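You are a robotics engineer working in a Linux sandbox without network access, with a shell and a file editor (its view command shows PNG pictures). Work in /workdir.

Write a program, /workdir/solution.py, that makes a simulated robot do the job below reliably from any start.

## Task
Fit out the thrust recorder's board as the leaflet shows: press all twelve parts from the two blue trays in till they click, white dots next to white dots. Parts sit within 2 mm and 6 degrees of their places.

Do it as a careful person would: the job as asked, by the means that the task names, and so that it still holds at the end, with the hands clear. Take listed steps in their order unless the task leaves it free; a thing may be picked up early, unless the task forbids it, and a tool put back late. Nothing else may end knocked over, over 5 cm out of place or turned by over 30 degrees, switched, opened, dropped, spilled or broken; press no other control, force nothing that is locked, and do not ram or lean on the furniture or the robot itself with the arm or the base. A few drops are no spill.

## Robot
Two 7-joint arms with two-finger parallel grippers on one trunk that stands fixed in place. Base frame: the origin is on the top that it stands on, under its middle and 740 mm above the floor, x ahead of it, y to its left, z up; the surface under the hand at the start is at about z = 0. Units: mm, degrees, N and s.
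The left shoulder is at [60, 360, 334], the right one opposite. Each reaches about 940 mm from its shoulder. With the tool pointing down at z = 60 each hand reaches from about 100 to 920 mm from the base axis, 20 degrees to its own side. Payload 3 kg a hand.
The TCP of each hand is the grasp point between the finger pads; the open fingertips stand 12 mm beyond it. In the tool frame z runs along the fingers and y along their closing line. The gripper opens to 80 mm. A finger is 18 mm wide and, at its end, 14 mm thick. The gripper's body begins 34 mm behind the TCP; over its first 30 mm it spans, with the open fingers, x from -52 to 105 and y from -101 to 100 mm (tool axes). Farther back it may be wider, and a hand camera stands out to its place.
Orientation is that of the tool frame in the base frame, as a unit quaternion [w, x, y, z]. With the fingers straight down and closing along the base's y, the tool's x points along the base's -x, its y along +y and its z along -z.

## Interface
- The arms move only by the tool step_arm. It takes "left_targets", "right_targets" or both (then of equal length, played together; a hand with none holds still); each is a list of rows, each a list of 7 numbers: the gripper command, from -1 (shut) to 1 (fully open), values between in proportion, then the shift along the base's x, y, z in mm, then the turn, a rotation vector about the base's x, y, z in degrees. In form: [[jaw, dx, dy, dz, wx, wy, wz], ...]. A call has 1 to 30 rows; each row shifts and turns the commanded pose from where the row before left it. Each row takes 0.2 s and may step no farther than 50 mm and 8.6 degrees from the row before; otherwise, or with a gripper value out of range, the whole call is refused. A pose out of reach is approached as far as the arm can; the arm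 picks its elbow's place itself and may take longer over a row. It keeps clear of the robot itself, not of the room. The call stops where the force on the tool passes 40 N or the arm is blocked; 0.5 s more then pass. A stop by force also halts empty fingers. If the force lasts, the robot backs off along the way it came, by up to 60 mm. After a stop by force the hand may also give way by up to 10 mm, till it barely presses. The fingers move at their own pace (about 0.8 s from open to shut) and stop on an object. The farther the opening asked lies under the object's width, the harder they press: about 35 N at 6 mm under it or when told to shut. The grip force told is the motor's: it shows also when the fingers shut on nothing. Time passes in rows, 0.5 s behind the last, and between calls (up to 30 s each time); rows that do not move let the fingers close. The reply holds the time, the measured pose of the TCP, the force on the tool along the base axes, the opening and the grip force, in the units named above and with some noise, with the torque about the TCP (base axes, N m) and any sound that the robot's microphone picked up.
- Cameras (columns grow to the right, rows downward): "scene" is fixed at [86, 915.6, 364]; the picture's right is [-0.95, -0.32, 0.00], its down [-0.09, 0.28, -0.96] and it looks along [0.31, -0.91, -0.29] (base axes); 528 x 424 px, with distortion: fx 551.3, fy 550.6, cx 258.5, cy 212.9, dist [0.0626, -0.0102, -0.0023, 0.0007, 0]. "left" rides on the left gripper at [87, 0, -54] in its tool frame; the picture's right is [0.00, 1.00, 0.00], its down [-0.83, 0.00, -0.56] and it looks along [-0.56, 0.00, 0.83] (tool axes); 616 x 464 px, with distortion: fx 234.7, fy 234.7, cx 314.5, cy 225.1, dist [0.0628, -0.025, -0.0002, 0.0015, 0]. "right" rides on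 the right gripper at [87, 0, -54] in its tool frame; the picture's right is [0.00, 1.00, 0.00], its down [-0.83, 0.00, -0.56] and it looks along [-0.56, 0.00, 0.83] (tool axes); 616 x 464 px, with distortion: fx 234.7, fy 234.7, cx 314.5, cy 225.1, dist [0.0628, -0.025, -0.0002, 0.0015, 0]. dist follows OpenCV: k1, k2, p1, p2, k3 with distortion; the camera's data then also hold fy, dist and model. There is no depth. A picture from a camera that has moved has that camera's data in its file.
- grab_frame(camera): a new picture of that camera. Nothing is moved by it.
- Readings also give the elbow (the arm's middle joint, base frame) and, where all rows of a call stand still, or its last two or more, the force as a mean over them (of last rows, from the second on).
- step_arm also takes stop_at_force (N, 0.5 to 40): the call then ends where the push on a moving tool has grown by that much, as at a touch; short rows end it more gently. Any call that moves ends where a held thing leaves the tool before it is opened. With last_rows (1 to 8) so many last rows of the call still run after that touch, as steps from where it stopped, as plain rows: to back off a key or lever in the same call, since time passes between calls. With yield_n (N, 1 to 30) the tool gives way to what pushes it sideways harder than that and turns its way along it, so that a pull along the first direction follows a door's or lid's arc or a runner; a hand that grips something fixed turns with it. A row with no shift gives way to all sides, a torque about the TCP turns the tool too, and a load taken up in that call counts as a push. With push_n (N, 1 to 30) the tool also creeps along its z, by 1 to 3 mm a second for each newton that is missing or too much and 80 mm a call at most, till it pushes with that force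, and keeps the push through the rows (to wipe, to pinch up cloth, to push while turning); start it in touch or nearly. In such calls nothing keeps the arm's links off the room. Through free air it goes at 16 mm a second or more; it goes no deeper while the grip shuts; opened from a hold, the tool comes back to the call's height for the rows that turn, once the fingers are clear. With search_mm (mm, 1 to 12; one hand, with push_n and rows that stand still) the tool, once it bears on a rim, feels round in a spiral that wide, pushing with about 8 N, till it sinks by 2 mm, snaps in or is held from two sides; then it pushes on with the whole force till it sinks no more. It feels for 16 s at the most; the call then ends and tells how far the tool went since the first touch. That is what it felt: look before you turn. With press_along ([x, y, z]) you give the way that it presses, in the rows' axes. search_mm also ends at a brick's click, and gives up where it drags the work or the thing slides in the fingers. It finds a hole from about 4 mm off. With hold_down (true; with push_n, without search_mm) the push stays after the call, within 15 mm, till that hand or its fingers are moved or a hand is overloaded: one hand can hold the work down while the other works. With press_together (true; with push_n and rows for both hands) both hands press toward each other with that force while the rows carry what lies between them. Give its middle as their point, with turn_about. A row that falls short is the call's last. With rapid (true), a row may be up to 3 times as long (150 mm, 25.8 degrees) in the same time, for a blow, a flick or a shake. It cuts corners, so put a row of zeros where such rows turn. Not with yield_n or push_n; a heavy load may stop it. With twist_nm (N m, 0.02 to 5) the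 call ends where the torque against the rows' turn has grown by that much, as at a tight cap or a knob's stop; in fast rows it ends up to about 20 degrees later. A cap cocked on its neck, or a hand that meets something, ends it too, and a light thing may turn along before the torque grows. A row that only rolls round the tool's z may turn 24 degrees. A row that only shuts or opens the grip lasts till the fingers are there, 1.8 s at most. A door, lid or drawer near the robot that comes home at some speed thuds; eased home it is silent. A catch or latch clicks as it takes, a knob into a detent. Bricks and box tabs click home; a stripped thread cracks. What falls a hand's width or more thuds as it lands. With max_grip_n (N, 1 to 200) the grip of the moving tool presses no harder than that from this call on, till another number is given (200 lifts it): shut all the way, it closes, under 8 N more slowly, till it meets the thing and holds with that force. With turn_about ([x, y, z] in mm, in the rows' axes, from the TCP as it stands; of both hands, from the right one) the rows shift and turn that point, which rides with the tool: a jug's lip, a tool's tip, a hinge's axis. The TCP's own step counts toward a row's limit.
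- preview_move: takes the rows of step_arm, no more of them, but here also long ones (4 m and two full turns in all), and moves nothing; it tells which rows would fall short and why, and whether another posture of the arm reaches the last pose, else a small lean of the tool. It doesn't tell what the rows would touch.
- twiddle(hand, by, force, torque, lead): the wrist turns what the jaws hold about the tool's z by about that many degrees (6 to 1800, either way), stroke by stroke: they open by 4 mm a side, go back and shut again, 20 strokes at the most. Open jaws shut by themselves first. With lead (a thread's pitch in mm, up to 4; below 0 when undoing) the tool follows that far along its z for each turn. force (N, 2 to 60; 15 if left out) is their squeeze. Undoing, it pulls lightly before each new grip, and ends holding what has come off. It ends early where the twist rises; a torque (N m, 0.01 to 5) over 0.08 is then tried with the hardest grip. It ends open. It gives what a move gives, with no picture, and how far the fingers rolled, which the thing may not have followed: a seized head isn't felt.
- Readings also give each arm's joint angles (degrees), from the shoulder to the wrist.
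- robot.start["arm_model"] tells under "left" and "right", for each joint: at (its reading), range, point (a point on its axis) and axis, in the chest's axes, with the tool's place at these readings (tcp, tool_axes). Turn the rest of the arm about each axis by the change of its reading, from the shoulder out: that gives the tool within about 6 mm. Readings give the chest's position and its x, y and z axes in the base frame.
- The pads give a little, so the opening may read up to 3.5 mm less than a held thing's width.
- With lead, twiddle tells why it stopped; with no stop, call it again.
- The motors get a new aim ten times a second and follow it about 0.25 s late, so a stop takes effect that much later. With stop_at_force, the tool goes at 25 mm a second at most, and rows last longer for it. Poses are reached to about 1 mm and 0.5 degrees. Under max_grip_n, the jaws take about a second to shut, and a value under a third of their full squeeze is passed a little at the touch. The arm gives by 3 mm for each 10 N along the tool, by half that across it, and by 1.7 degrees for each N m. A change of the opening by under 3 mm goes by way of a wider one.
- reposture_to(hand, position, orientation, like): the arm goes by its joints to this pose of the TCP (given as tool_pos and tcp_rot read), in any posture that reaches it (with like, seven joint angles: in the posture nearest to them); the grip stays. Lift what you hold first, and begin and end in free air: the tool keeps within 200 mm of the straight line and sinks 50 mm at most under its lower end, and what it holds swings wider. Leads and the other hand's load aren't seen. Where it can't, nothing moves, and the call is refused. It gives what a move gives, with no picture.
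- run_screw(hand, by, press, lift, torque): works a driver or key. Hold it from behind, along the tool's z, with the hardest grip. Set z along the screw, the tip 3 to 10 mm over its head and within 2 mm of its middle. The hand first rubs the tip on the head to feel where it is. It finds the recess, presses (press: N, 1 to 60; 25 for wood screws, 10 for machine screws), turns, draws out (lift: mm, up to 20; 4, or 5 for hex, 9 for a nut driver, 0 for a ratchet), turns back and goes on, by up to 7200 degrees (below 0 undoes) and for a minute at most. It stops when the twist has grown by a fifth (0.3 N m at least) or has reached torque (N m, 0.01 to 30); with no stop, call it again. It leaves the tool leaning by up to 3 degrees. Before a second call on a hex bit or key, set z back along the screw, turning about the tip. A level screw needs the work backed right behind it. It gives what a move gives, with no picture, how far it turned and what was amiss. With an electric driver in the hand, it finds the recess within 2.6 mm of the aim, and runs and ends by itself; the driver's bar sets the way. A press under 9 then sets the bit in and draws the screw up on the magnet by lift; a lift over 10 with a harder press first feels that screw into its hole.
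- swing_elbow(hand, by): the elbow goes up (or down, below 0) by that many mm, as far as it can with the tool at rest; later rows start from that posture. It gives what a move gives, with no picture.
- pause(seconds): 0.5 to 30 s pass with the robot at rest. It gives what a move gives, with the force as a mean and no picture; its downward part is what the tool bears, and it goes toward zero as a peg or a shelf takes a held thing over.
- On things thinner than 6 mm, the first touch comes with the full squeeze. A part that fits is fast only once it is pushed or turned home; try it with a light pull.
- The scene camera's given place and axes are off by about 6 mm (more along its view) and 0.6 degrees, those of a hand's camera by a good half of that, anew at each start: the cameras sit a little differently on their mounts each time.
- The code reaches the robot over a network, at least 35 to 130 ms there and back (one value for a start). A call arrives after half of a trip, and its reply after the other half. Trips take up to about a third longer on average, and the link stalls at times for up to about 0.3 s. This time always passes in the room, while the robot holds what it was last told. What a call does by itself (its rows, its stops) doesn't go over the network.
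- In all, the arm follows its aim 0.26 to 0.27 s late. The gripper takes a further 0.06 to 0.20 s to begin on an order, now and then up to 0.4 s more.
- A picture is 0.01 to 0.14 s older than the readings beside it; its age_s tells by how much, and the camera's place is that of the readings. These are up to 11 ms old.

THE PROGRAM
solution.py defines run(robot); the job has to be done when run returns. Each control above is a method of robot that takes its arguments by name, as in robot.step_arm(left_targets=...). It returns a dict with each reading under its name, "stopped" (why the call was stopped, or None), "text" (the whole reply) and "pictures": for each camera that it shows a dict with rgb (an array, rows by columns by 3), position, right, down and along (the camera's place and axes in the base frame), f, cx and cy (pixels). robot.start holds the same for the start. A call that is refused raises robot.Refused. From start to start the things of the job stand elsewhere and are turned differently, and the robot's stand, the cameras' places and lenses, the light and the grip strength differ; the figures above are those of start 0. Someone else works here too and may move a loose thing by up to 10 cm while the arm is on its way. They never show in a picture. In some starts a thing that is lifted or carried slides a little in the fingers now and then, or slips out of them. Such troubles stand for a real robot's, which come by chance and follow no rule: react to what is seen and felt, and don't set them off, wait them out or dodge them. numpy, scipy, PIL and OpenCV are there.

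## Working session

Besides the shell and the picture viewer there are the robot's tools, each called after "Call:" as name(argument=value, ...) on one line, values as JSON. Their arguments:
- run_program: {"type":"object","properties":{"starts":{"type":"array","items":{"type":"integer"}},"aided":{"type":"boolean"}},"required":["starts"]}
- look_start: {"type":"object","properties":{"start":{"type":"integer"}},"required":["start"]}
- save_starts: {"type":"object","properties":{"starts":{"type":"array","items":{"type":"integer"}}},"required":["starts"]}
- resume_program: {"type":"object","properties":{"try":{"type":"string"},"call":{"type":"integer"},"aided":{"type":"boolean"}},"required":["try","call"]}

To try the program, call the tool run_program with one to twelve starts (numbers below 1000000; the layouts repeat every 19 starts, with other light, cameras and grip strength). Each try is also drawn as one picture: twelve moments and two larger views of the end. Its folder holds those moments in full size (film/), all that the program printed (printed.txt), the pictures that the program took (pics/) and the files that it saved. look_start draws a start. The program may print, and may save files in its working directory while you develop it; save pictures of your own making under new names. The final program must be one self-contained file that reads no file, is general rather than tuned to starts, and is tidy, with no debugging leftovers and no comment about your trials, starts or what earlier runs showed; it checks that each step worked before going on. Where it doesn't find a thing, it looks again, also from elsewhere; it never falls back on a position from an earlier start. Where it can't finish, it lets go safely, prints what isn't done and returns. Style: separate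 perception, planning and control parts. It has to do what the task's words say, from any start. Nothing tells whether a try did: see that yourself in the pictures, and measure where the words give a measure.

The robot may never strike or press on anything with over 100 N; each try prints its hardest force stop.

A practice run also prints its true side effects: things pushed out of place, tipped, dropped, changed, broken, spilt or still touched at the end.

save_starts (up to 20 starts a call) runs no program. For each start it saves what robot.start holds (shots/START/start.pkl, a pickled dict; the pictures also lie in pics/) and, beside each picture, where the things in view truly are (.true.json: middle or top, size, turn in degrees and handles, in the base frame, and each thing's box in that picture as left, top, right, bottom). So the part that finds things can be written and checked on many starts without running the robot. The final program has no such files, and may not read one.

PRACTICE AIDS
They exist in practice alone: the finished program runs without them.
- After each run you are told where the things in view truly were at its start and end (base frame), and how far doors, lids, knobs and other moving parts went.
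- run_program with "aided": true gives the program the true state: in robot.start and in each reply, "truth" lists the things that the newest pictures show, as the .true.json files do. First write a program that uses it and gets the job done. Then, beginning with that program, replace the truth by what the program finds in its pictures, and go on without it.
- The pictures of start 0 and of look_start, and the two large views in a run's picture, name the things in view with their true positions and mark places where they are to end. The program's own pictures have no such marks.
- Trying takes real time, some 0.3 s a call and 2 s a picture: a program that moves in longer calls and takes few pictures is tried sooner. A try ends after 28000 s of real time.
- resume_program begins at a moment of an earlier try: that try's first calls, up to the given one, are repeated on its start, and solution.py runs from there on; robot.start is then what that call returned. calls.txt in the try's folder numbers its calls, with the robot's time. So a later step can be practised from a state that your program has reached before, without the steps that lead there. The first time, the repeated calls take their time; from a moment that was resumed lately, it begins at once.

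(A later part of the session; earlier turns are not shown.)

```bash
cd /workdir; cat src/s_scout.py
```

```text
# ======================================================================================================================
# Control: looking about
# ======================================================================================================================

class Scout:
    """Takes the cameras to where they are needed and keeps the scene up to date."""

    SURE_LIKENESS, LEAST_LIKENESS = .32, .2

    def __init__(self, hands, scene):
        self.hands, self.scene = hands, scene
        self.has_bearings, self.surveys, self.missed_at = False, 0, []

    def view_from(self, hand, poses):
        """A view from the first of the poses that the hand can get to, in a list; an empty one if it gets to none."""
        for pose in poses:
            if self.hands.reaches(hand, pose) and self.hands.try_travel(self.hands.engage(hand), pose, room=4.):
                return [self.hands.arms[hand].look()]
        return []

    def views_from_above(self, places):
        """Views from above places (y, x): first by the hand that is at work, then by the other; each from the middle out."""
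        side = side_of(self.hands.active)
        return [view for y, x in sorted(places, key=lambda place: (side * place[0] <= 0, abs(place[0])))
                for view in self.view_from('left' if y > 0 else 'right', overhead_poses(y, x))]

    def plain(self, view):
        return in_plain_light(view, view.outline(BOARD_BASE, self.scene.board))

    def look_at(self, place, misfit, hands):
        """A close view of a place, from the direction with the least misfit that one of the hands can manage; or None."""
        tools = {hand: self.hands.arms[hand].pose for hand in hands}
        liked = min(hands, key=lambda hand: easiest_strain(hand, place) + .5 * (hand != self.hands.active))
        for hand, pose in itertools.islice(close_poses(self.scene, tools, place, misfit, liked), 60):
            for view in self.view_from(hand, [pose]):
                return self.plain(view)
        return None

    def spot_board(self, views):
        """Searches views from above for the board; tells whether one shows it clearly."""
        likeness, board = max((search_board(view, self.scene.seated) for view in views), key=first, default=(0, None))
        if likeness > (self.LEAST_LIKENESS + self.SURE_LIKENESS) / 2:
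            self.scene.board = board
        return likeness > self.SURE_LIKENESS

    def get_bearings(self):
        """Finds the board and the leaflet, and by the board each camera's true place on its hand."""
        views = []
        for ys in ((80, -80), (-200, 200), (0, 320)):
            views += self.views_from_above([(y, 390) for y in ys])
            if self.spot_board(views):
                break
        if self.scene.board is None:
            raise Setback('the board is nowhere to be seen')
        self.scene.note_leaflet(Overview(views, self.scene.board), np.array([15, 28, 15]))
        self.scene.note_room(self.scene.board.p[1] - 600, self.scene.board.p[1] + 600)
        for hand in (self.hands.active, other_hand(self.hands.active)):
            self.calibrate(hand)
        self.has_bearings = True

    def calibrate(self, hand):
        arm = self.hands.arms[hand]
        for _ in range(3):
            views = [view for poses in calibration_poses(hand, self.scene.board) for view in self.view_from(hand, poses)]
            table_z = self.feel_table_height(arm)
            if len(views) >= 3 and abs(table_z) < 3:
                eye, board, misfit = calibrate(views, arm.eye, self.scene.board.at_height(table_z))
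                if misfit < 2:
                    arm.eye, arm.table_z, self.scene.board = eye, board.p[2], board
                    return
            self.spot_board(self.view_from(hand, overhead_poses(self.scene.board.p[1])))
        raise Setback(f'the views of the {hand} camera do not agree')

    def feel_table_height(self, arm):
        """The table's height as this arm has it, by a light touch on the empty socket in the middle of the board."""
        socket = min(SOCKETS, key=lambda socket: norm(socket.seat.p))
        arm.set_opening(0)
        for tool in pushing_tools(self.scene, socket, arm.name, SOCKET_Z):
            if self.hands.try_travel(arm, *way_down(tool)):
                arm.follow(approach(tool)[:1], 15.)
                arm.feel(-22 * Z, 3.)
                arm.play(arm.still(2))
                height = arm.pose.p[2] - FINGER_REACH - SOCKET_Z
                arm.leave()
                return height
        return 0.

    def survey(self):
        """Looks the whole table over."""
        views = self.views_from_above(survey_places(self.scene.board.p[1], self.surveys))
        self.surveys += 1
        if len(views) < 3:
            raise Setback('the table cannot be surveyed')
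        near = sorted(views, key=lambda view: norm(view.camera.p - self.scene.board.p))[:2]
        if not (self.follow_board(near[0]) or self.spot_board(near)):
            self.spot_board(views)
        self.scene.note_all(Overview(views, self.scene.board))

    def follow_board(self, view):
        """Refines the board's pose by a view; tells whether the view shows it about where it was."""
        likeness, board = track_board(view, self.scene.board, self.scene.seated)
        is_there = likeness > (self.LEAST_LIKENESS if norm(self.scene.board.twist_to(board)) < 3 else self.SURE_LIKENESS)
        if is_there:
            table_z = self.hands.arms[view.hand].table_z
            self.scene.board = fit_board(view, board.at_height(table_z), self.scene.seated)[0]
        return is_there

    def find(self, kind):
        """A loose part of a kind, looked at closely. If none is where the survey had one, the table is surveyed anew."""
        def rank(part):
            return not part.is_likely, self.scene.floor_at(part.place) < DECK_Z / 2, part.pose is None

        for is_fresh in (False, True):
            if is_fresh:
                self.survey()
            for part in sorted(self.scene.parts, key=rank):
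                if kind in part.kinds and part in self.scene.parts and not part.views and (is_fresh or part.is_likely):
                    self.examine(part)
                if part.views and part.kind is kind:
                    self.examine_round(part)
                    if part in self.scene.parts:
                        return part
        raise Setback(f'no {kind.name} is to be seen')

    def examine_round(self, part):
        """Looks closely at whatever lies so near a part that the fingers could meet it."""
        for other in list(self.scene.parts):
            if other in self.scene.parts and other.pose is None and other.is_likely and other.boxes().gap(part.boxes(), 30) < 25:
                self.examine(other)

    def examine(self, part):
        """Finds what a part is and how it lies, and the same for its neighbours. If nothing is there, it is struck off."""
        scene, hands, place = self.scene, list(SHOULDERS), part.place
        taken, views, finding = [], [], None
        while len(taken) < (4 if finding else 2) and len(views) < (2 if finding and finding.margin > .03 else 3):
            view = self.look_at(place, new_angle_on(place, finding, taken), hands)
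            if view is None:
                break
            taken, hands = taken + [view], [view.hand]
            better = recognise(part.kinds, views + [view], place, scene.floor_at(place), scene.known(part), 7 if finding else 10)
            if better:
                views, finding, place = views + [view], better, better.pose(better.kind.shape.middle)
        if len(views) < 2:
            scene.parts.remove(part)
            return
        scene.note_part(part, finding, views)
        for other in list(scene.parts):
            if other in scene.parts and other.pose is None and other.is_likely and norm(other.place - part.place) < 70:
                finding = recognise(other.kinds, views, other.place, scene.floor_at(other.place), scene.known())
                if finding:
                    scene.note_part(other, finding, [])

    def confirm(self, part, arm):
        """Makes sure, from just above a part, that it is still there; and finds its pose as this arm has it.

        A part that was missed like this before, and then was found at the same place again, is only hidden from here.
        """
        views = [view for view in part.views if view.hand == arm.name] + [self.plain(arm.look())]
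        pose, strength = refit(part.kind, views, part.pose, self.scene.known(part), [2, 2, .3, .1, .1, 2])
        if strength > .5 and norm(pose.p - part.pose.p) < 5:
            part.identify(part.kind, pose, views)
        elif all(norm(part.place - place) > 3 for place in self.missed_at):
            self.missed_at.append(part.place)
            part.forget()
            raise Setback(f'the {part.kind.name} is not seen where it was')

    def check_grip(self, arm, is_sideways=False):
        """Finds how the held part sits in the hand now. Gives the view, without the part."""
        view, load = arm.look(), arm.load
        load.grip = fit_grip(view.unmasked(), load.kind, load.grip, load.hold.side, is_sideways)
        return view.without(load.kind.shape, view.tool @ load.grip)

    def views_of_offered(self, arm, tool):
        """Takes a hand to just short of a pose at which it can take a part from the other. Gives two views on the way."""
        if self.hands.try_travel(arm, tool @ STAND_OFF, tool @ LOOK_CLOSE):
            self.hands.try_hop(arm, tool @ LOOK_ASKANCE, room=3.)
            view = arm.look()
            if arm.try_gliding([[tool @ BACK_OFF, tool @ LOOK_CLOSE]]):
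                return [view.unmasked(), arm.look().unmasked()]
        raise Setback(f'the {arm.name} hand cannot get at what the other holds out')

    def shows_seated(self, view, socket):
        pose, known = self.scene.board @ socket.seat, self.scene.known(socket)
        found, strength = refit(socket.kind, [view], pose, known, [2, 2, .3, .1, .1, 3])
        return strength > 0 and self.scene.is_at_seat(socket.kind, found, socket)

    def sees_seated(self, hand, socket, views):
        """Whether one of the views shows a part in its socket. In doubt the hand looks from further sides."""
        if any(self.shows_seated(view, socket) for view in views):
            return True
        place, taken = self.scene.board(socket.seat.p), views[-1:]
        while len(taken) < 3:
            view = self.look_at(place, new_angle_on(place, None, taken), [hand])
            if view is None:
                break
            self.follow_board(view)
            if self.shows_seated(view, socket):
                return True
            taken.append(view)
        return False

    def views_of_board(self, hand):
        """Finds the board anew, and gives close views of it from two sides."""
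        self.spot_board(self.view_from(hand, overhead_poses(self.scene.board.p[1])))
        views = [view for poses in calibration_poses(hand, self.scene.board)[:2] for view in self.view_from(hand, poses)]
        return [self.plain(view) for view in views if self.follow_board(view)]
```

```bash
cd /workdir; cat src/e_board.py; cat src/n_sight.py; ls runs/026_start151 | head; cat dev/pics.py; cat dev/t_calls.py
```

```text
# ======================================================================================================================
# Perception: the board, and each camera's true place on its hand
# ======================================================================================================================

class Chart:
    """A level rectangle of the room as a picture: columns grow along x and rows along y."""

    def __init__(self, low, high, pitch):
        self.low, self.pitch = np.array(low[:2], float), pitch
        self.size = tuple(np.ceil((np.array(high[:2]) - self.low) / pitch).astype(int)[::-1])

    def places(self, pixels, z=0.):
        flat = np.asarray(pixels, float) * self.pitch + self.low
        return np.concatenate([flat, np.full(flat.shape[:-1] + (1,), float(z))], axis=-1)

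    def pixels(self, points):
        return (np.asarray(points, float)[..., :2] - self.low) / self.pitch

    def grid(self, z):
        return self.places(np.dstack(np.mgrid[:self.size[0], :self.size[1]][::-1]), z)

    def lay_out(self, views, z):
        """The views projected on a level, each place from the nearest camera that sees it; and where that is any."""
        grid = self.grid(z)
        image, nearest = np.zeros(self.size + (3,), np.float32), np.full(self.size, np.inf)
        for view in views:
            distance = np.where(view.sees(grid), np.linalg.norm(grid - view.camera.p, axis=2), np.inf)
            source = blur(view.rgb, max(.3, .4 * self.pitch * view.focal[0] / view.camera.p[2]))
            warped = cv2.remap(source, view.project(grid).astype(np.float32), None, cv2.INTER_LINEAR)
            image[distance < nearest] = warped[distance < nearest]
            nearest = np.minimum(nearest, distance)
        return image, np.isfinite(nearest)


def contrast(image, known, sigma):
    """How much each pixel differs from its surroundings, whatever the light."""
    weight = known.astype(np.float32)[..., None]
    level = np.log(image + .1)
    return weight * np.clip(level - blur(level * weight, sigma) / np.maximum(blur(weight, sigma), 1e-3), -.8, .8)


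def best_match(image, pattern):
    """Where a pattern fits a picture best: the likeness, from -1 to 1, and the pixel of the pattern's first corner."""
    _, product, _, (x, y) = cv2.minMaxLoc(cv2.matchTemplate(image, pattern, cv2.TM_CCORR))
    under = image[y:y + pattern.shape[0], x:x + pattern.shape[1]][pattern.any(axis=2)]
    return product / max(norm(under) * norm(pattern), 1e-6), np.array([x, y])


def board_shapes(seated):
    """What is to be seen of the board: the shape of each socket, or of the part in it, in the board's frame."""
    return [socket.fitted if socket in seated else socket.shape for socket in SOCKETS]


def paint_board(project, eye, size, seated):
    """The board in its plain colours, and the pixels that it covers."""
    image, known = np.zeros(size + (3,), np.float32), np.zeros(size, bool)
    for shape in [DECK] + sorted(board_shapes(seated), key=lambda shape: -norm(shape.middle - eye)):
        canvas = shape.draw(project(shape.corners), eye, size)
        colours = np.array([PAINTS[material].colour for material in shape.materials])
        image[canvas > 0] = colours[canvas[canvas > 0] - 1]
        known |= canvas > 0
    return image, known


def search_board(view, seated):
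    """Looks for the board, turned any way, in a view from above. Gives its likeness and its rough pose."""
    chart = Chart(view.camera.p - 340, view.camera.p + 340, 2.)
    scene = contrast(*chart.lay_out([view], SOCKET_Z), 5.)
    sheet = Chart([-130, -130], [130, 130], .5)
    image, known = (cv2.resize(layer.astype(np.float32), None, fx=.25, fy=.25, interpolation=cv2.INTER_AREA)
                    for layer in paint_board(sheet.pixels, 1e4 * Z, sheet.size, seated))
    pattern = blur(contrast(image, known > .99, 5.), .8)
    middle = np.array([64.625, 64.625])
    found = []
    for yaw in range(0, 360, 4):
        turned = cv2.warpAffine(pattern, cv2.getRotationMatrix2D(tuple(middle), -yaw, 1), pattern.shape[:2])
        likeness, corner = best_match(scene, turned)
        found.append((likeness, Pose(chart.places(corner + middle), rot(Z * yaw))))
    best = max(found, key=first)[1]
    rival = max((one for one in found if norm(best.twist_to(one[1])[3:]) > 30), key=first)[1]
    return max((track_board(view, pose, seated) for pose in (best, rival)), key=first)


def shift_board(view, board, seated, reach=14):
    """Shifts a rough pose of the board to where a view shows it. Gives the likeness and that pose."""
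    image, known = paint_board(lambda points: view.project(board(points)), board.inv()(view.camera.p), view.size, seated)
    known &= view.clear
    if known.sum() < 2000:
        return 0., board
    x, y, width, height = cv2.boundingRect(known.astype(np.uint8))
    pattern = blur(contrast(image, known, 8.), 1.)[y:y + height, x:x + width]
    scene = np.pad(contrast(view.rgb, view.clear & grow(known, 3), 8.), ((reach, reach), (reach, reach), (0, 0)))
    likeness, corner = best_match(scene[y:y + height + 2 * reach, x:x + width + 2 * reach], pattern)
    middle = np.argwhere(known).mean(0)[::-1]
    return likeness, board.shifted(view.on_level(middle + corner - reach, DECK_Z) - view.on_level(middle, DECK_Z))


def track_board(view, board, seated):
    """As shift_board, and turns the pose too for as long as the likeness grows."""
    best = shift_board(view, board, seated)
    for step in (1.2, -1.2):
        for _ in range(5):
            turned = shift_board(view, Pose(best[1].p, rot(Z * step) @ best[1].R), seated)
            if turned[0] <= best[0]:
                break
            best = turned
    return best


def board_patches(view, board, seated):
    """A patch for each socket in view; its neighbours are kept out of it."""
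    shapes = board_shapes(seated)
    outlines = [grow(view.outline(shape, board), 2) for shape in shapes]
    layers = np.sum(outlines, axis=0)
    patches = [Patch(view, shape, board, 8, layers > outline) for shape, outline in zip(shapes, outlines)
               if view.depth(board(shape.box)).min() > 20]
    return [patch for patch in patches if patch.usable]


def fit_board(view, board, seated, steps=COARSE_TO_FINE):
    """The exact pose of the board in a view, given a close one; and the patches that it rests on."""
    patches = board_patches(view, board, seated)
    return align(patches, board, np.array([3, 3, .1, .1, .1, 2]), steps), patches


def calibrate(views, told, board):
    """Finds a camera's true pose on the tool, given the told one, from views of the empty board from several sides.

    The board's height must be known. Gives that pose, the board's and how badly the views disagree (about 1).
    """
    def likeness(depth):
        return sum(shift_board(view.mounted(told @ Pose(depth * Z)), board, ())[0] for view in views[:3])

    eye, level = told @ Pose(max(range(-18, 19, 3), key=likeness) * Z), board
    for steps in (COARSE_TO_FINE[1:-2], FINE):
        sights = [sight_board(view.mounted(eye), board, steps) for view in views]

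        def misfit(values):
            camera, pose = told @ Pose().nudged(values[:6]), level.nudged(values[6:])
            gaps = [pose.twist_to(view.tool @ camera @ seen) @ root for view, (seen, root) in zip(views, sights)]
            return np.r_[np.concatenate(gaps), values / np.array([4, 4, 6, .6, .6, .6, 20, 20, .1, .1, .1, 5])]

        solution = least_squares(misfit, np.zeros(12), loss='soft_l1', f_scale=2.)
        eye, board = told @ Pose().nudged(solution.x[:6]), level.nudged(solution.x[6:])
    return eye, board, float(np.sqrt(np.mean(solution.fun ** 2)))


def sight_board(view, board, steps):
    """The empty board's pose in the camera's frame by one view alone, and the weights that this pose deserves."""
    pose = track_board(view, board, ())[1] if len(steps) > len(FINE) else board
    patches = board_patches(view, pose, ())
    pose = align(patches, pose, np.array([6, 6, 6, 2, 2, 2]), steps)
    weight = sum((patch.equations(pose)[0] for patch in patches), 1e-3 * np.eye(6))
    doubt = np.linalg.inv(weight) + np.diag([.12] * 3 + [.08] * 3) ** 2
    return view.camera.inv() @ pose, np.linalg.cholesky(np.linalg.inv(doubt))


# ======================================================================================================================
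# Planning: where to look from
# ======================================================================================================================

EYE_PLACE, EYE_SLANT = np.array([87., 0, -54]), 34.

# Between the hands, in their own axes: where the taker starts, the two poses that it looks from, and the giver's retreat.
STAND_OFF, LOOK_ASKANCE, LOOK_CLOSE, BACK_OFF = (Pose([x, 0, -z]) for x, z in ((0, 110), (-45, 70), (0, 22), (0, 70)))


def vantage(target, yaw, tilt, slant, distance, aside=0.):
    """The tool's pose from which its camera sees a target from that distance, and that far from straight above."""
    turn = hand_turn(yaw, tilt)
    return Pose(target - distance * hand_turn(yaw, slant) @ rot(X * aside)[:, 2] - turn @ EYE_PLACE, turn)


def overhead_poses(y, x=390.):
    """Poses for a look straight down from high above, the best first."""
    return [vantage(np.array([x - back, y, 0]), 0, -EYE_SLANT, 0, 340) for back in (0, 40, 80)]


def survey_places(middle, count):
    """The places (y, x) to survey the table from: a row across it and two near the robot; not the same each time."""
    shift = (0, 35, -35)[count % 3]
    row = [(middle + offset + shift, 390 - abs(shift)) for offset in (-410, -240, -70, 70, 240, 410)]
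    return row + [(y + shift / 2, 240.) for y in (-150, 150)]


def parking_poses(hand):
    """Where a hand waits, high up at its own side; the best first."""
    return [Pose([x, 350 * side_of(hand), z], DOWN) for x, z in ((350, 660), (400, 570), (430, 470))]


def calibration_poses(hand, board):
    """For each of several quite different views of the board, the poses that would do, the best first."""
    ahead = bearing(hand, board.p) / 3
    wishes = ((0, -32, 0, 50), (0, 8, 0, -50), (-75, -15, 0, 0), (-35, -30, -40, -40), (35, 0, -20, 40), (75, -15, 0, 0))
    return [[vantage(board.p + [x, y, DECK_Z], ahead + yaw * share, tilt, tilt + EYE_SLANT - 4, distance)
             for distance, share in ((155, 1), (185, 1), (185, .6), (230, .6))] for yaw, tilt, x, y in wishes]


def new_angle_on(place, finding, views):
    """A measure of misfit for the direction of a look: first from above, then unlike the others and at the part's top."""
    top = finding.pose.R[:, 2] if finding else Z

    def misfit(direction):
        if not views:
            return angle_between(direction, Z)
        nearest = min(angle_between(direction, view.camera.p - place) for view in views)
        return 1.5 * max(0, 38 - nearest) + (abs(top[2]) < .7) * max(0, angle_between(direction, top) - 55)

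    return misfit


def close_poses(scene, tools, target, misfit, liked):
    """Hands and poses for a close look at a place, the best first.

    `tools` has each hand's present pose, `misfit` tells by how many degrees a direction to look from is off the wish.
    """
    choices = []
    for yaw, tilt, dip, aside, distance in itertools.product(range(-180, 180, 30), (12, 0, -20, -35, -50), (4, -12, -30),
                                                             (0, 25, -25), (130, 170, 220)):
        pose = vantage(target, yaw, tilt, tilt + EYE_SLANT + dip, distance, aside)
        direction = pose(EYE_PLACE) - target
        if angle_between(direction, Z) < 52:
            cost = misfit(direction) / 7 + (distance - 130) / 25 + (abs(dip) + abs(aside)) / 30 + abs(tilt + 10) / 40
            for hand, tool in tools.items():
                swing = abs(wrist_turn(hand, pose) - wrist_turn(hand, tool))
                choices.append((cost + strain(hand, pose) + swing / 120 + 3 * (hand != liked), hand, pose))
    obstacles, seen = scene.obstacles(), collections.Counter()
    for cost, hand, pose in sorted(choices, key=first):
        body, eye, turn = hand_boxes(FULL_OPENING).at(pose), pose(EYE_PLACE), (hand, *pose.R.round(2).flat)
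        if (np.isfinite(cost) and seen[turn] < 2 and body.bottom() > 30 and body.gap(obstacles) > 6
                and Boxes.rod(eye, target + 20 * unit(eye - target)).gap(scene.bulky) > 0):
            seen[turn] += 1
            yield hand, pose
calls.txt
film
film.png
log.txt
pics
printed.txt
rec.pkl
solution.py
from replay import *
R=records(rundir(sys.argv[1]))
crop=[int(v) for v in os.environ.get('CROP','0,464,0,616').split(',')]; sc=float(os.environ.get('SC',.7)); ims=[]
for n in sys.argv[2:]:
    k=int(n)
    while R[k][0]!='grab_frame': k-=1
    im=list(unpack(R[k][2])['pictures'].values())[0]['rgb'][crop[0]:crop[1],crop[2]:crop[3]][::-1,::-1,::-1]
    im=cv2.resize(im,None,fx=sc,fy=sc,interpolation=cv2.INTER_CUBIC if sc>1 else cv2.INTER_AREA); cv2.putText(im,str(k),(3,14),0,.5,(255,255,255),1); ims.append(im)
tile(ims,min(len(ims),max(1,1700//ims[0].shape[1])))
from replay import *
np.set_printoptions(precision=0,suppress=True,linewidth=220)
def pose(r,h): return Pose(r[h+'_tool_pos'],Rotation.from_quat(np.roll(r[h+'_tcp_rot'],-1)).as_matrix())
R=records(rundir(sys.argv[1])); a,b=int(sys.argv[2]),int(sys.argv[3])
for i in range(a,b+1):
    n,k,r=R[i]; h=k.get('hand') or k.get('camera') or [x for x in k if 'targets' in x][0][:-8]
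    s=f'{i} {n[:7]} {h[0]} '
    if n=='reposture_to': s+=f"to {np.array(k['position'])} like {np.array(k['like'])} "
    if n in('step_arm','preview_move'): rows=np.array(k[h+'_targets']); s+=f"{len(rows)}r sum {rows[:,1:].sum(0)} jaw {(rows[-1,0]+1)*40:.0f} "
    if isinstance(r,str): s+='REFUSED'
    elif n=='preview_move': s+='ok' if 'every row' in r['text'] else r['text'][-260:]
    elif n!='grab_frame':
        p=pose(r,h); s+=f"-> {p.p} y{yaw_of(p):.0f} t{angle_between(-p.R[:,2],Z):.0f} q {np.array(r[h+'_joint angles'])} w{r[h+'_gripper_width']:.1f} F{np.array(r[h+'_ft_force'])} {(r['stopped'] or '')[:60]} "+' '.join(l for l in r['text'].split('\n') if l.startswith('heard'))
    print(s.replace('  ',' ').replace('  ',' '))
```

```bash
cd /workdir/dev; export OMP_NUM_THREADS=1; python3 t_calls.py 151 0 40 | cut -c1-200
```

```text
Traceback (most recent call last):
  File "/workdir/dev/t_calls.py", line 6, in <module>
    n,k,r=R[i]; h=k.get('hand') or k.get('camera') or [x for x in k if 'targets' in x][0][:-8]
                                                      ~~~~~~~~~~~~~~~~~~~~~~~~~~~~~~~~^^^
IndexError: list index out of range
```

```bash
cd /workdir/dev; export OMP_NUM_THREADS=1; python3 t_calls.py 151 1 40 | cut -c1-200; SC=.68 python3 pics.py 151 12 19 23 29
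```

```text
1 step_ar l 3r sum [ 0. 0. 50. 0. 0. 0.] jaw 80 -> [446. 499. 400.] y0 t0 q [-19. -27. -0. 136. -0. 71. -20.] w80.1 F[0. 0. 0.] 
2 step_ar r 4r sum [ 0. 0. 110. 0. 0. 0.] jaw 80 -> [570. 74. 399.] y0 t0 q [37. 21. 5. 80. -2. 79. 41.] w80.0 F[-1. -0. 1.] 
3 repostu r to [ 350. -350. 660.] like [ 2. -36. -0. 102. -0. 113. 2.] -> [ 350. -350. 660.] y0 t0 q [ 2. -36. -0. 102. 0. 113. 2.] w80.0 F[ 0. 0. -0.] 
4 preview r 1r sum [ 0. 0. -0. 0. 0. -0.] jaw 80 ok
5 step_ar r 3r sum [ 0. 0. -0. 0. 0. -0.] jaw 80 -> [ 350. -350. 659.] y0 t0 q [ 2. -36. -0. 102. -0. 113. 2.] w80.0 F[ 0. -0. -1.] 
6 repostu l to [350. 350. 660.] like [ 2. -36. -0. 102. -0. 113. 2.] -> [350. 350. 660.] y0 t0 q [ 2. -36. -0. 102. -0. 113. 2.] w80.1 F[-1. -0. -0.] 
7 preview l 1r sum [ 0. 0. -0. -0. 0. -0.] jaw 80 ok
8 step_ar l 3r sum [ 0. 0. -0. -0. 0. -0.] jaw 80 -> [350. 350. 660.] y0 t0 q [ 2. -36. -0. 102. -0. 113. 2.] w80.1 F[ 0. 1. -1.] 
9 repostu l to [432. 80. 247.] like [ 31. 9. -1. 118. 17. 83. 24.] -> [431. 80. 246.] y0 t34 q [ 30. 9. -0. 118. 16. 83. 24.] w80.1 F[ 0. -0. -0.] 
10 preview l 1r sum [ 1. -0. 0. -0. 0. -0.] jaw 80 ok
11 step_ar l 3r sum [ 1. -0. 0. -0. 0. -0.] jaw 80 -> [432. 81. 246.] y0 t34 q [ 30. 9. -0. 118. 16. 83. 24.] w80.1 F[ 0. 0. -1.] 
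12 grab_fr l 
13 repostu l to [350. 350. 660.] like [ 2. -36. -0. 102. -0. 113. 2.] -> [350. 351. 660.] y-0 t0 q [ 2. -36. -0. 102. 0. 113. 2.] w80.1 F[0. 0. 1.] 
14 preview l 1r sum [ 0. -1. -0. 0. 0. 0.] jaw 80 ok
15 step_ar l 3r sum [ 0. -1. -0. 0. 0. 0.] jaw 80 -> [351. 350. 660.] y-0 t0 q [ 2. -36. 0. 102. 0. 113. 2.] w80.1 F[0. 0. 1.] 
16 repostu r to [432. -80. 247.] like [ 29. 9. 1. 118. 16. 83. 24.] -> [432. -80. 246.] y-0 t34 q [ 28. 9. 2. 118. 16. 83. 24.] w80.0 F[ 0. -0. 0.] 
17 preview r 1r sum [ 0. -0. 0. 0. -0. 0.] jaw 80 ok
18 step_ar r 3r sum [ 0. -0. 0. 0. -0. 0.] jaw 80 -> [431. -80. 247.] y-0 t34 q [ 28. 9. 2. 119. 16. 83. 24.] w80.0 F[1. 1. 0.] 
19 grab_fr r 
20 preview r 1r sum [ 1. -120. -1. 0. 0. 0.] jaw 80 ok
21 step_ar r 5r sum [ 1. -120. -1. 0. 0. 0.] jaw 80 -> [ 433. -200. 246.] y0 t34 q [ 21. 2. -3. 128. 10. 83. 14.] w80.0 F[-1. 0. -1.] 
22 grab_fr r 
23 repostu r to [ 350. -350. 660.] like [ 2. -36. -0. 102. -0. 113. 2.] -> [ 350. -350. 660.] y-0 t0 q [ 2. -36. -0. 102. 0. 113. 2.] w80.0 F[-0. 1. 0.] 
24 preview r 1r sum [ 0. 0. 0. -0. 0. 0.] jaw 80 ok
25 step_ar r 3r sum [ 0. 0. 0. -0. 0. 0.] jaw 80 -> [ 350. -350. 660.] y-0 t1 q [ 2. -35. -0. 102. -0. 114. 2.] w80.0 F[ 0. -1. -2.] 
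26 repostu l to [432. 200. 247.] like [ 18. 2. -0. 128. 10. 83. 14.] -> [432. 199. 247.] y0 t34 q [ 16. 1. 2. 128. 10. 83. 14.] w80.1 F[ 0. 1. -0.] 
27 preview l 1r sum [-0. 1. -0. 0. 0. 0.] jaw 80 ok
28 step_ar l 3r sum [-0. 1. -0. 0. 0. 0.] jaw 80 -> [432. 202. 247.] y-0 t34 q [ 16. 1. 2. 128. 10. 83. 14.] w80.1 F[-0. -1. 1.] 
29 grab_fr l 
30 repostu l to [522. -29. 158.] like [ 45. 21. -5. 121. -4. 32. 33.] -> [522. -30. 158.] y-12 t8 q [ 45. 21. -5. 121. -4. 32. 33.] w80.1 F[ 0. -1. 0.] 
31 preview l 1r sum [ 0. 1. 0. -0. -0. 0.] jaw 80 ok
32 step_ar l 3r sum [ 0. 1. 0. -0. -0. 0.] jaw 80 -> [523. -28. 158.] y-12 t8 q [ 45. 20. -5. 121. -4. 32. 33.] w80.1 F[-0. 1. 0.] 
33 grab_fr l 
34 preview l 1r sum [-2. 75. 5. 0. 8. 21.] jaw 80 ok
35 step_ar l 5r sum [-2. 75. 5. 0. 8. 21.] jaw 80 -> [521. 48. 165.] y10 t0 q [ 41. 15. -7. 126. 3. 39. 42.] w80.1 F[-0. 0. 0.] 
36 grab_fr l 
37 step_ar l 2r sum [0. 0. 0. 0. 0. 0.] jaw 0 -> [522. 48. 165.] y10 t0 q [ 41. 15. -7. 126. 3. 39. 42.] w0.0 F[-0. 0. 1.] 
38 preview l 1r sum [-90. -37. 81. -3. 34. -10.] jaw 0 ok
39 step_ar l 7r sum [-90. -37. 81. -3. 34. -10.] jaw 0 -> [431. 8. 247.] y0 t34 q [ 37. 16. -1. 110. 20. 84. 29.] w0.0 F[ 0. -0. 1.] 
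40 grab_fr l 
```

View /workdir/dev/v.png

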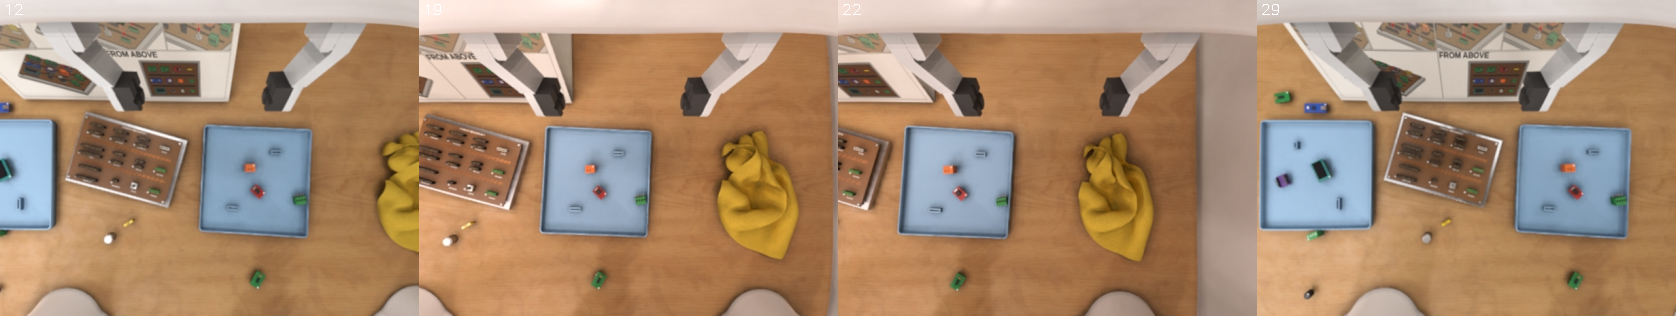

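```bash
cd /workdir/dev; cat rv.py; cat replay.py; cat lib.py | head -80; cat ../src/d_view.py
```

```text
"""views of a recorded run by call number, with logged calibration; truth by call"""
from replay import *
import re
class Run:
    def __init__(s,run,wb=True):
        s.dir=rundir(run); s.R=records(s.dir); s.st=unpack(s.R[0][2]); s.L=open(s.dir+'/log.txt').read().split('\n'); s.rd=dict(s.st)
        class Rb:
            start=s.st
            def grab_frame(q,camera): return s.r
        s.A={h:Arm(Rb(),h,s.rd,collections.Counter()) for h in SHOULDERS}; s.wb=wb
        for l in s.L:
            if ' calibrate ' in l:
                a=[np.array(x.split(),float) for x in re.findall(r'\[([^\]]*)\]',l)]; n=int(l.split()[0])
                while s.R[n][0]!='grab_frame': n-=1
                h=s.R[n][1]['camera']; s.A[h].eye=Pose(a[0],rot(a[1])); s.A[h].table_z=a[2][2]; s.board0=Pose(a[2],rot(Z*float(l.split(']')[-1].split()[0])))
        for n in s.grabs(0,25): s.view(n)
    def grabs(s,a,b): return [n for n in range(a,min(b+1,len(s.R))) if s.R[n][0]=='grab_frame']
    def view(s,n):
        k=n
        while k and (s.R[k][0] not in('step_arm','reposture_to') or isinstance(s.R[k][2],str)): k-=1
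        s.rd.update(s.R[k][2]); s.r=unpack(s.R[n][2]); a=s.A[s.R[n][1]['camera']]; v=a.look(); v.width=a.width; v.n=n
        if not s.wb: v.rgb*=np.median(a.casts,0)
        return v
    def truth(s,a,b):
        T=[]
        for n in range(min(b,len(s.R)-1),a-1,-1):
            r=s.R[n][2]
            for t in (r.get('truth') or []) if isinstance(r,dict) and s.R[n][0]=='grab_frame' else []:
                if not any(u['name']==t['name'] and norm(np.subtract(u['centre'],t['centre']))<3 for u in T): T.append(t)
        return T
def kind_of(t):
    w=t['name'].split(); return KN.get(w[1]) if len(w)>1 and 'tray' not in w else None
"""replay(run, upto) re-runs the present code on a recorded try; gives the Fitter at that call."""
import lib
lib.REPLAY=True
exec(compile(open('/workdir/dev/z_log.py').read(),'z_log','exec'),lib.__dict__)
from lib import *
class _S: n=0; truth=[]; t=0
lib.SPY=_S(); lib.LOG=open(os.devnull,'w')
class Done(BaseException): pass
def records(run):
    R=[]
    with open(run+'/rec.pkl','rb') as f:
        while True:
            try: R.append(pickle.load(f))
            except EOFError: return R
def unpack(r): return {**r,'pictures':{c:{**p,'rgb':cv2.imdecode(p['rgb'],1)} for c,p in r['pictures'].items()}}
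def rundir(s): return s if '/' in str(s) else sorted(glob.glob(f'/workdir/runs/*_start{s}'))[-1]
class Fake:
    class Refused(Exception): pass
    def __init__(s,run,upto): s.R=records(rundir(run)); s.start=unpack(s.R[0][2]); s.i=0; s.upto=upto
    def __getattr__(s,n):
        def f(**k):
            s.i+=1
            if s.i>s.upto or s.i>=len(s.R): raise Done
            if s.R[s.i][0]!=n: print('DIVERGED at',s.i,n,s.R[s.i][0]); raise Done
            r=s.R[s.i][2]
            if isinstance(r,str): raise s.Refused(r)
            return unpack(r)
        return f
def replay(run,upto=10**9,quiet=True):
    lib.SPY=Spy(Fake(run,upto)); f=Fitter(lib.SPY)
    if not quiet: lib.LOG=sys.stdout
    try: f.work()
    except Done: pass
    return f
def grabbed(run,mount):
    """all views of a recorded run, by call number"""
    R=records(rundir(run)); st=unpack(R[0][2]); V={}; rd=dict(st)
    class Rb:
        start=st
        def grab_frame(s,camera): return s.r
    rb=Rb(); A={h:Arm(rb,h,rd) for h in SHOULDERS}
    for h in A: A[h].mount=mount[h]
    class Lazy(dict):
        def __missing__(s,n):
            k=n
            while R[k][0]!='step_arm': k-=1
            rd.update(R[k][2]); rb.r=unpack(R[n][2]); v=A[R[n][1]['camera']].look(); v.truth=rb.r.get('truth'); v.width=A[v.hand].width; return v
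    return Lazy(),R
def logged(run):
    import re
    L=[l for l in open(rundir(run)+'/log.txt') if ' calibrate ' in l]; R=records(rundir(run)); M={}; B={}
    for l in L:
        a=[np.array(x.split(),float) for x in re.findall(r'\[([^\]]*)\]',l)]; n=int(l.split()[0])
        while R[n][0]!='grab_frame': n-=1
        h=R[n][1]['camera']; M[h]=Pose(a[0],rot(a[1])); B[h]=Pose(a[2],rot(Z*float(l.split(']')[-1].split()[0])))
    return M,B
import glob,pickle,os,sys,time,json
for _f in sorted(glob.glob('/workdir/src/[a-y]_*.py')): exec(compile(open(_f).read(),_f,'exec'))
np.set_printoptions(precision=2,suppress=True,linewidth=170)
def load(f): return pickle.load(open(f,'rb'))
def tile(ims,cols,out='/workdir/dev/v.png'):
    h=max(i.shape[0] for i in ims); w=max(i.shape[1] for i in ims)
    ims=[cv2.copyMakeBorder(i,0,h-i.shape[0],0,w-i.shape[1],0) for i in ims]
    while len(ims)%cols: ims.append(ims[0]*0)
    cv2.imwrite(out,np.vstack([np.hstack(ims[i:i+cols]) for i in range(0,len(ims),cols)]))
def overlay(patch,pose,px=220,text='',lines=True):
    im=np.clip(patch.image[...,::-1]*255,0,255).astype(np.uint8)
    im=cv2.resize(im,None,fx=4,fy=4,interpolation=cv2.INTER_CUBIC)
    if lines and pose is not None:
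        c=patch.draw(pose,4); e=(c!=np.roll(c,1,0))|(c!=np.roll(c,1,1)); im[e]=(255,0,255)
    s=px/max(im.shape[:2]); im=np.ascontiguousarray(cv2.resize(im,None,fx=s,fy=s,interpolation=cv2.INTER_AREA)[::-1,::-1])
    cv2.putText(im,text,(2,11),0,.38,(255,255,255),1); return im
def mounts(run): return {h:(Pose(m[0],m[1]),Pose(m[2],m[3])) for h,m in load(f'{run}/mounts.pkl').items()}
def getview(f,mount=None):
    d=load(f); h=d['hand']
    v=View(d['pic'],mount or mounts(os.path.dirname(f))[h][0]); v.tool=v.told@Pose(*d['eye']).inv(); v.truth=d['truth']; v.hand=h; v.width=d['width']
    v.clear&=~grow(v.outline(Shape(finger_solids(d['width'])+HAND_SOLIDS[:1]),v.tool),4); return v
def u8(im): return np.ascontiguousarray(np.clip(im[...,::-1]*255,0,255).astype(np.uint8))
KN={'amplifier':AMPLIFIER,'current':CURRENT,'processor':PROCESSOR,'clock':CLOCK,'display':DISPLAY,'relay':RELAY,'buzzer':BUZZER,'terminal':PLUG,'fuse':FUSE,'menu':KNOB}
def fitfile(f):
    n,p,R=load(f); return [k for k in KINDS if k.name==n][0],Pose(p,R)


# ======================================================================================================================
# Perception: pictures, and fitting shapes to them
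# ======================================================================================================================

def blur(image, sigma):
    return cv2.GaussianBlur(image, (0, 0), sigma, borderType=cv2.BORDER_REPLICATE).reshape(image.shape)


def grow(mask, radius):
    kernel = cv2.getStructuringElement(cv2.MORPH_ELLIPSE, (2 * radius + 1, 2 * radius + 1))
    return cv2.dilate(mask.astype(np.uint8), kernel) > 0


def fill_in(image, known):
    """The image with its unknown pixels replaced by the nearby known ones."""
    weight = known.astype(np.float32)[..., None]
    both = np.concatenate([image * weight, weight], axis=2)
    size = (both.shape[1], both.shape[0])
    wide = cv2.resize(blur(cv2.resize(both, None, fx=.25, fy=.25, interpolation=cv2.INTER_AREA), 2.), size)
    mix = blur(both, 1.5) + 3e-3 * wide + 1e-6 * both.mean((0, 1))
    return mix[..., :3] / np.maximum(mix[..., 3:], 1e-12)


def camera_of(picture):
    u, _, vt = np.linalg.svd(np.array([picture['right'], picture['down'], picture['along']], float).T)
    return Pose(picture['position'], u @ vt)


class View:
    """A hand's picture freed of lens distortion. `eye` is the camera's pose on the tool, `clear` the usable pixels."""

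    lens_maps = {}

    def __init__(self, picture, hand, tool, eye):
        self.hand, self.tool, self.camera = hand, tool, tool @ eye
        self.focal = np.array([picture['f'], picture.get('fy', picture['f'])])
        self.centre = np.array([picture['cx'], picture['cy']])
        self.size = picture['rgb'].shape[:2]
        lens = (*self.focal, *self.centre, *picture.get('dist', np.zeros(5)), *self.size)
        if lens not in self.lens_maps:
            matrix = np.array([[lens[0], 0, lens[2]], [0, lens[1], lens[3]], [0, 0, 1]])
            self.lens_maps[lens] = cv2.initUndistortRectifyMap(matrix, np.array(lens[4:9]), None, matrix,
                                                               self.size[::-1], cv2.CV_32FC1)
        across, down = self.lens_maps[lens]
        self.rgb = cv2.remap(np.ascontiguousarray(picture['rgb']), across, down, cv2.INTER_CUBIC,
                             borderMode=cv2.BORDER_REPLICATE).astype(np.float32) / 255
        self.clear = self.whole = (across > 1) & (across < self.size[1] - 2) & (down > 1) & (down < self.size[0] - 2)

    def mounted(self, eye):
        """The same view, with the camera at another place on the tool."""
        view = copy.copy(self)
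        view.camera = self.tool @ eye
        return view

    def without(self, shape, pose):
        """The same view, with a shape masked out."""
        view = copy.copy(self)
        view.clear = self.clear & ~grow(self.outline(shape, pose), 4)
        return view

    def colour_cast(self):
        """How the camera tints each colour, judged by the table, which must fill much of the view."""
        hues = (self.rgb + 1e-3) / (self.rgb[..., 1:2] + 1e-3) / WOOD_HUE
        return np.median(hues[self.clear & (abs(np.log(hues)) < .25).all(2)], axis=0)

    def unmasked(self):
        view = copy.copy(self)
        view.clear = self.whole
        return view

    def depth(self, points):
        return (np.asarray(points, float) - self.camera.p) @ self.camera.R[:, 2]

    def project(self, points):
        local = (np.asarray(points, float) - self.camera.p) @ self.camera.R
        return local[..., :2] / np.maximum(local[..., 2:], 1.) * self.focal + self.centre

    def rays(self, pixels):
        """Directions through the pixels, scaled to a depth of one."""
        flat = (np.asarray(pixels, float) - self.centre) / self.focal
        return np.concatenate([flat, np.ones(flat.shape[:-1] + (1,))], axis=-1) @ self.camera.R.T

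    def on_level(self, pixels, z):
        rays = self.rays(pixels)
        return self.camera.p + rays * ((z - self.camera.p[2]) / np.minimum(rays[..., 2:], -1e-3))

    def sees(self, points):
        """Which of the points fall on usable pixels."""
        u, v = np.moveaxis(np.round(self.project(points)).astype(int), -1, 0)
        inside = (self.depth(points) > 20) & (u >= 0) & (u < self.size[1]) & (v >= 0) & (v < self.size[0])
        return inside & self.clear[np.clip(v, 0, self.size[0] - 1), np.clip(u, 0, self.size[1] - 1)]

    def outline(self, shape, pose):
        """The pixels that a shape covers."""
        mask = np.zeros(self.size, np.uint8)
        for low, high in zip(shape.low, shape.high):
            corners = pose(list(itertools.product(*zip(low, high))))
            corners = corners[self.depth(corners) > 5]
            if len(corners) > 2:
                pixels = np.clip(self.project(corners), -9000, 9000)
                cv2.fillConvexPoly(mask, cv2.convexHull(np.round(pixels).astype(np.int32)), 1)
        return mask > 0


class Patch:
    """The piece of a view round one shape. It compares the picture with a drawing of the shape at a given pose."""

    SOFTNESS = .85
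    OUTLIER = .07

    def __init__(self, view, shape, pose, margin=12, hidden=None):
        self.view, self.shape = view, shape
        corners = pose(shape.box)
        pixels = view.project(corners)
        self.origin = np.maximum(np.floor(pixels.min(0)) - margin, 0).astype(int)
        end = np.minimum(np.ceil(pixels.max(0)) + margin, view.size[::-1]).astype(int)
        self.usable = bool(view.depth(corners).min() > 20 and (end - self.origin).min() > min(margin, 12) + 4)
        if self.usable:
            self.window = np.s_[self.origin[1]:end[1], self.origin[0]:end[0]]
            self.image = view.rgb[self.window]
            self.clear = view.clear[self.window] & (True if hidden is None else ~hidden[self.window])
            self.size = self.clear.shape
            self.usable = self.clear.mean() > .15

    def draw(self, pose, fine=1):
        pixels = self.view.project(pose(self.shape.corners)) - self.origin
        return self.shape.draw(pixels, pose.inv()(self.view.camera.p), self.size, fine)

    def cover(self, pose, fine=4):
        """The shades that are in view, and for each how much of each pixel it covers."""
        canvas = self.draw(pose, fine)
        rows, columns = np.nonzero(canvas)
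        numbers = canvas[rows, columns]
        shades = np.flatnonzero(np.bincount(numbers, minlength=1))
        cells = ((rows // fine) * self.size[1] + columns // fine) * len(shades) + np.searchsorted(shades, numbers)
        counts = np.bincount(cells, minlength=self.clear.size * len(shades))
        return shades - 1, counts.reshape(*self.size, len(shades)).astype(np.float32) / fine ** 2

    def compare(self, pose, coarse=0., fine=4):
        """Paints the drawing in the colours that suit the picture best; gives what is left over and the edges."""
        shades, cover = self.cover(pose, fine)
        if not len(shades):
            return None
        behind = fill_in(self.image, self.clear & ~grow(cover.sum(2) > .2, 2 + int(coarse)))
        image = blur(self.image, coarse) if coarse else self.image
        cover = blur(cover, np.hypot(self.SOFTNESS, coarse))
        alpha = cover.sum(2)
        used = (alpha > .01) & ~grow(~self.clear, 1 + int(coarse))
        weights, own = cover[used], (image - (1 - alpha[..., None]) * behind)[used]
        mean = (weights.T @ image[used] + 1e-3) / (weights.sum(0)[:, None] + 2e-3)
        colours = np.linalg.solve(weights.T @ weights + .2 * np.eye(len(shades)), weights.T @ own + .2 * mean)
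        painted = cover @ np.clip(colours, 0, 1).astype(np.float32)
        edges = [np.gradient(painted, axis=k)[used] - np.gradient(alpha, axis=k)[used][:, None] * behind[used]
                 for k in (1, 0)]
        return used, own - painted[used], edges

    def unlikeness(self, pose):
        """Grows where the picture is blotchy inside the drawing's faces, and falls where it changes at their edges."""
        cover, image = blur(self.cover(pose, 3)[1], self.SOFTNESS), np.log(self.image + .1)
        inside = cover.sum(2) > .9
        if not inside.any():
            return np.inf
        weights, own = cover[inside], image[inside]
        colours = np.linalg.solve(weights.T @ weights + .05 * np.eye(weights.shape[1]),
                                  weights.T @ own + .05 * own.mean(0))
        blotches = np.log1p(((own - weights @ colours) ** 2).sum(1) / .1 ** 2).mean()
        slopes = np.array(np.gradient(cover, axis=(0, 1)))
        normals = np.take_along_axis(slopes, np.hypot(*slopes).argmax(2)[None, ..., None], 3)
        edges = np.hypot(*normals)[..., 0] + 1e-9
        changes = np.linalg.norm((np.gradient(image, axis=(0, 1)) * normals).sum(0), axis=2) / edges
        return float(blotches - .8 * np.average(np.log1p(changes / .03), weights=edges))

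    def surface(self, pose, rays):
        """Roughly where rays meet the shape, or pass it: their first points on the boxes round its solids."""
        eye, local = pose.inv()(self.view.camera.p), rays @ pose.R
        bulky = np.argsort(-np.prod(self.shape.high - self.shape.low, axis=1))[:4]
        steps = 1 / np.where(abs(local) < 1e-6, 1e-6, local)[:, None]
        one, two = (self.shape.low[bulky] - eye) * steps, (self.shape.high[bulky] - eye) * steps
        enter, leave = np.minimum(one, two).max(2), np.maximum(one, two).min(2)
        miss = np.maximum(enter - leave, 0)
        best = np.argmin(enter + 100 * miss, axis=1)
        depth = np.take_along_axis(enter - miss / 2, best[:, None], 1)
        span = self.view.depth(pose(self.shape.box))
        return self.view.camera.p + rays * np.clip(depth, span.min(), span.max())

    def equations(self, pose, coarse=0.):
        """Normal equations for the twist of the shape that would make the drawing match the picture better."""
        compared = self.compare(pose, coarse, 2 if coarse else 4)
        if compared is None:
            return np.zeros((6, 6)), np.zeros(6)
        used, rest, (du, dv) = compared
        sharp = (du ** 2 + dv ** 2).sum(1) > 1e-4 / (1 + coarse) ** 2
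        rest, du, dv = rest[sharp], du[sharp], dv[sharp]
        pixels = np.argwhere(used)[sharp, ::-1] + self.origin
        view = self.view
        points = self.surface(pose, view.rays(pixels))
        flat, axes = (pixels - view.centre) / view.focal, view.camera.R.T
        flows = [(axes[k] - flat[:, k:k + 1] * axes[2]) * (view.focal[k] / view.depth(points))[:, None] for k in (0, 1)]
        flows = [np.c_[flow, np.radians(np.cross(points - pose.p, flow))] for flow in flows]
        slopes = -(du[:, :, None] * flows[0][:, None] + dv[:, :, None] * flows[1][:, None])
        trust = 1 / np.sqrt(1 + (rest ** 2).sum(1) / self.OUTLIER ** 2) / .1 ** 2
        weighted = (slopes * trust[:, None, None]).reshape(-1, 6)
        return weighted.T @ slopes.reshape(-1, 6), weighted.T @ rest.ravel()

    def guarded_equations(self, pose, coarse=0.):
        """The same, allowing for the shape being a little untrue: above all, one view says little about distance."""
        matrix, pull = self.equations(pose, coarse)
        middle = pose(self.shape.middle)
        ray, doubt, lever = middle - self.view.camera.p, np.diag([.1] * 3 + [1.] * 3) ** 2, np.eye(6)
        doubt[:3, :3] += np.outer(ray, ray) * .025 ** 2
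        lever[:3, 3:] = np.radians(skew(middle - pose.p))
        damping = np.linalg.inv(np.eye(6) + matrix @ lever @ doubt @ lever.T)
        return damping @ matrix, damping @ pull


COARSE_TO_FINE = (2., 2., 2., 1., 1., 0., 0., 0., 0.)
FINE = (1., 0., 0., 0.)
FLAT = np.array([1, 1, 0, 0, 0, 1.])


def align(patches, pose, slack, steps=COARSE_TO_FINE, axes=np.eye(3)):
    """Moves a pose till its drawings match the patches. Slack is how far it may be off, along and about the axes."""
    frame = np.kron(np.eye(2), axes)
    stiffness = frame @ np.diag(1 / np.maximum(slack, 1e-3) ** 2) @ frame.T
    start = pose
    for coarse in steps:
        sums = [patch.guarded_equations(pose, coarse) for patch in patches if patch.usable]
        matrix = stiffness + sum(s[0] for s in sums)
        step = np.linalg.solve(matrix, stiffness @ pose.twist_to(start) + sum(s[1] for s in sums))
        pose = pose.nudged(1.3 * step / max(1, norm(step[:3]) / 2, norm(step[3:]) / 8))
    return pose
```

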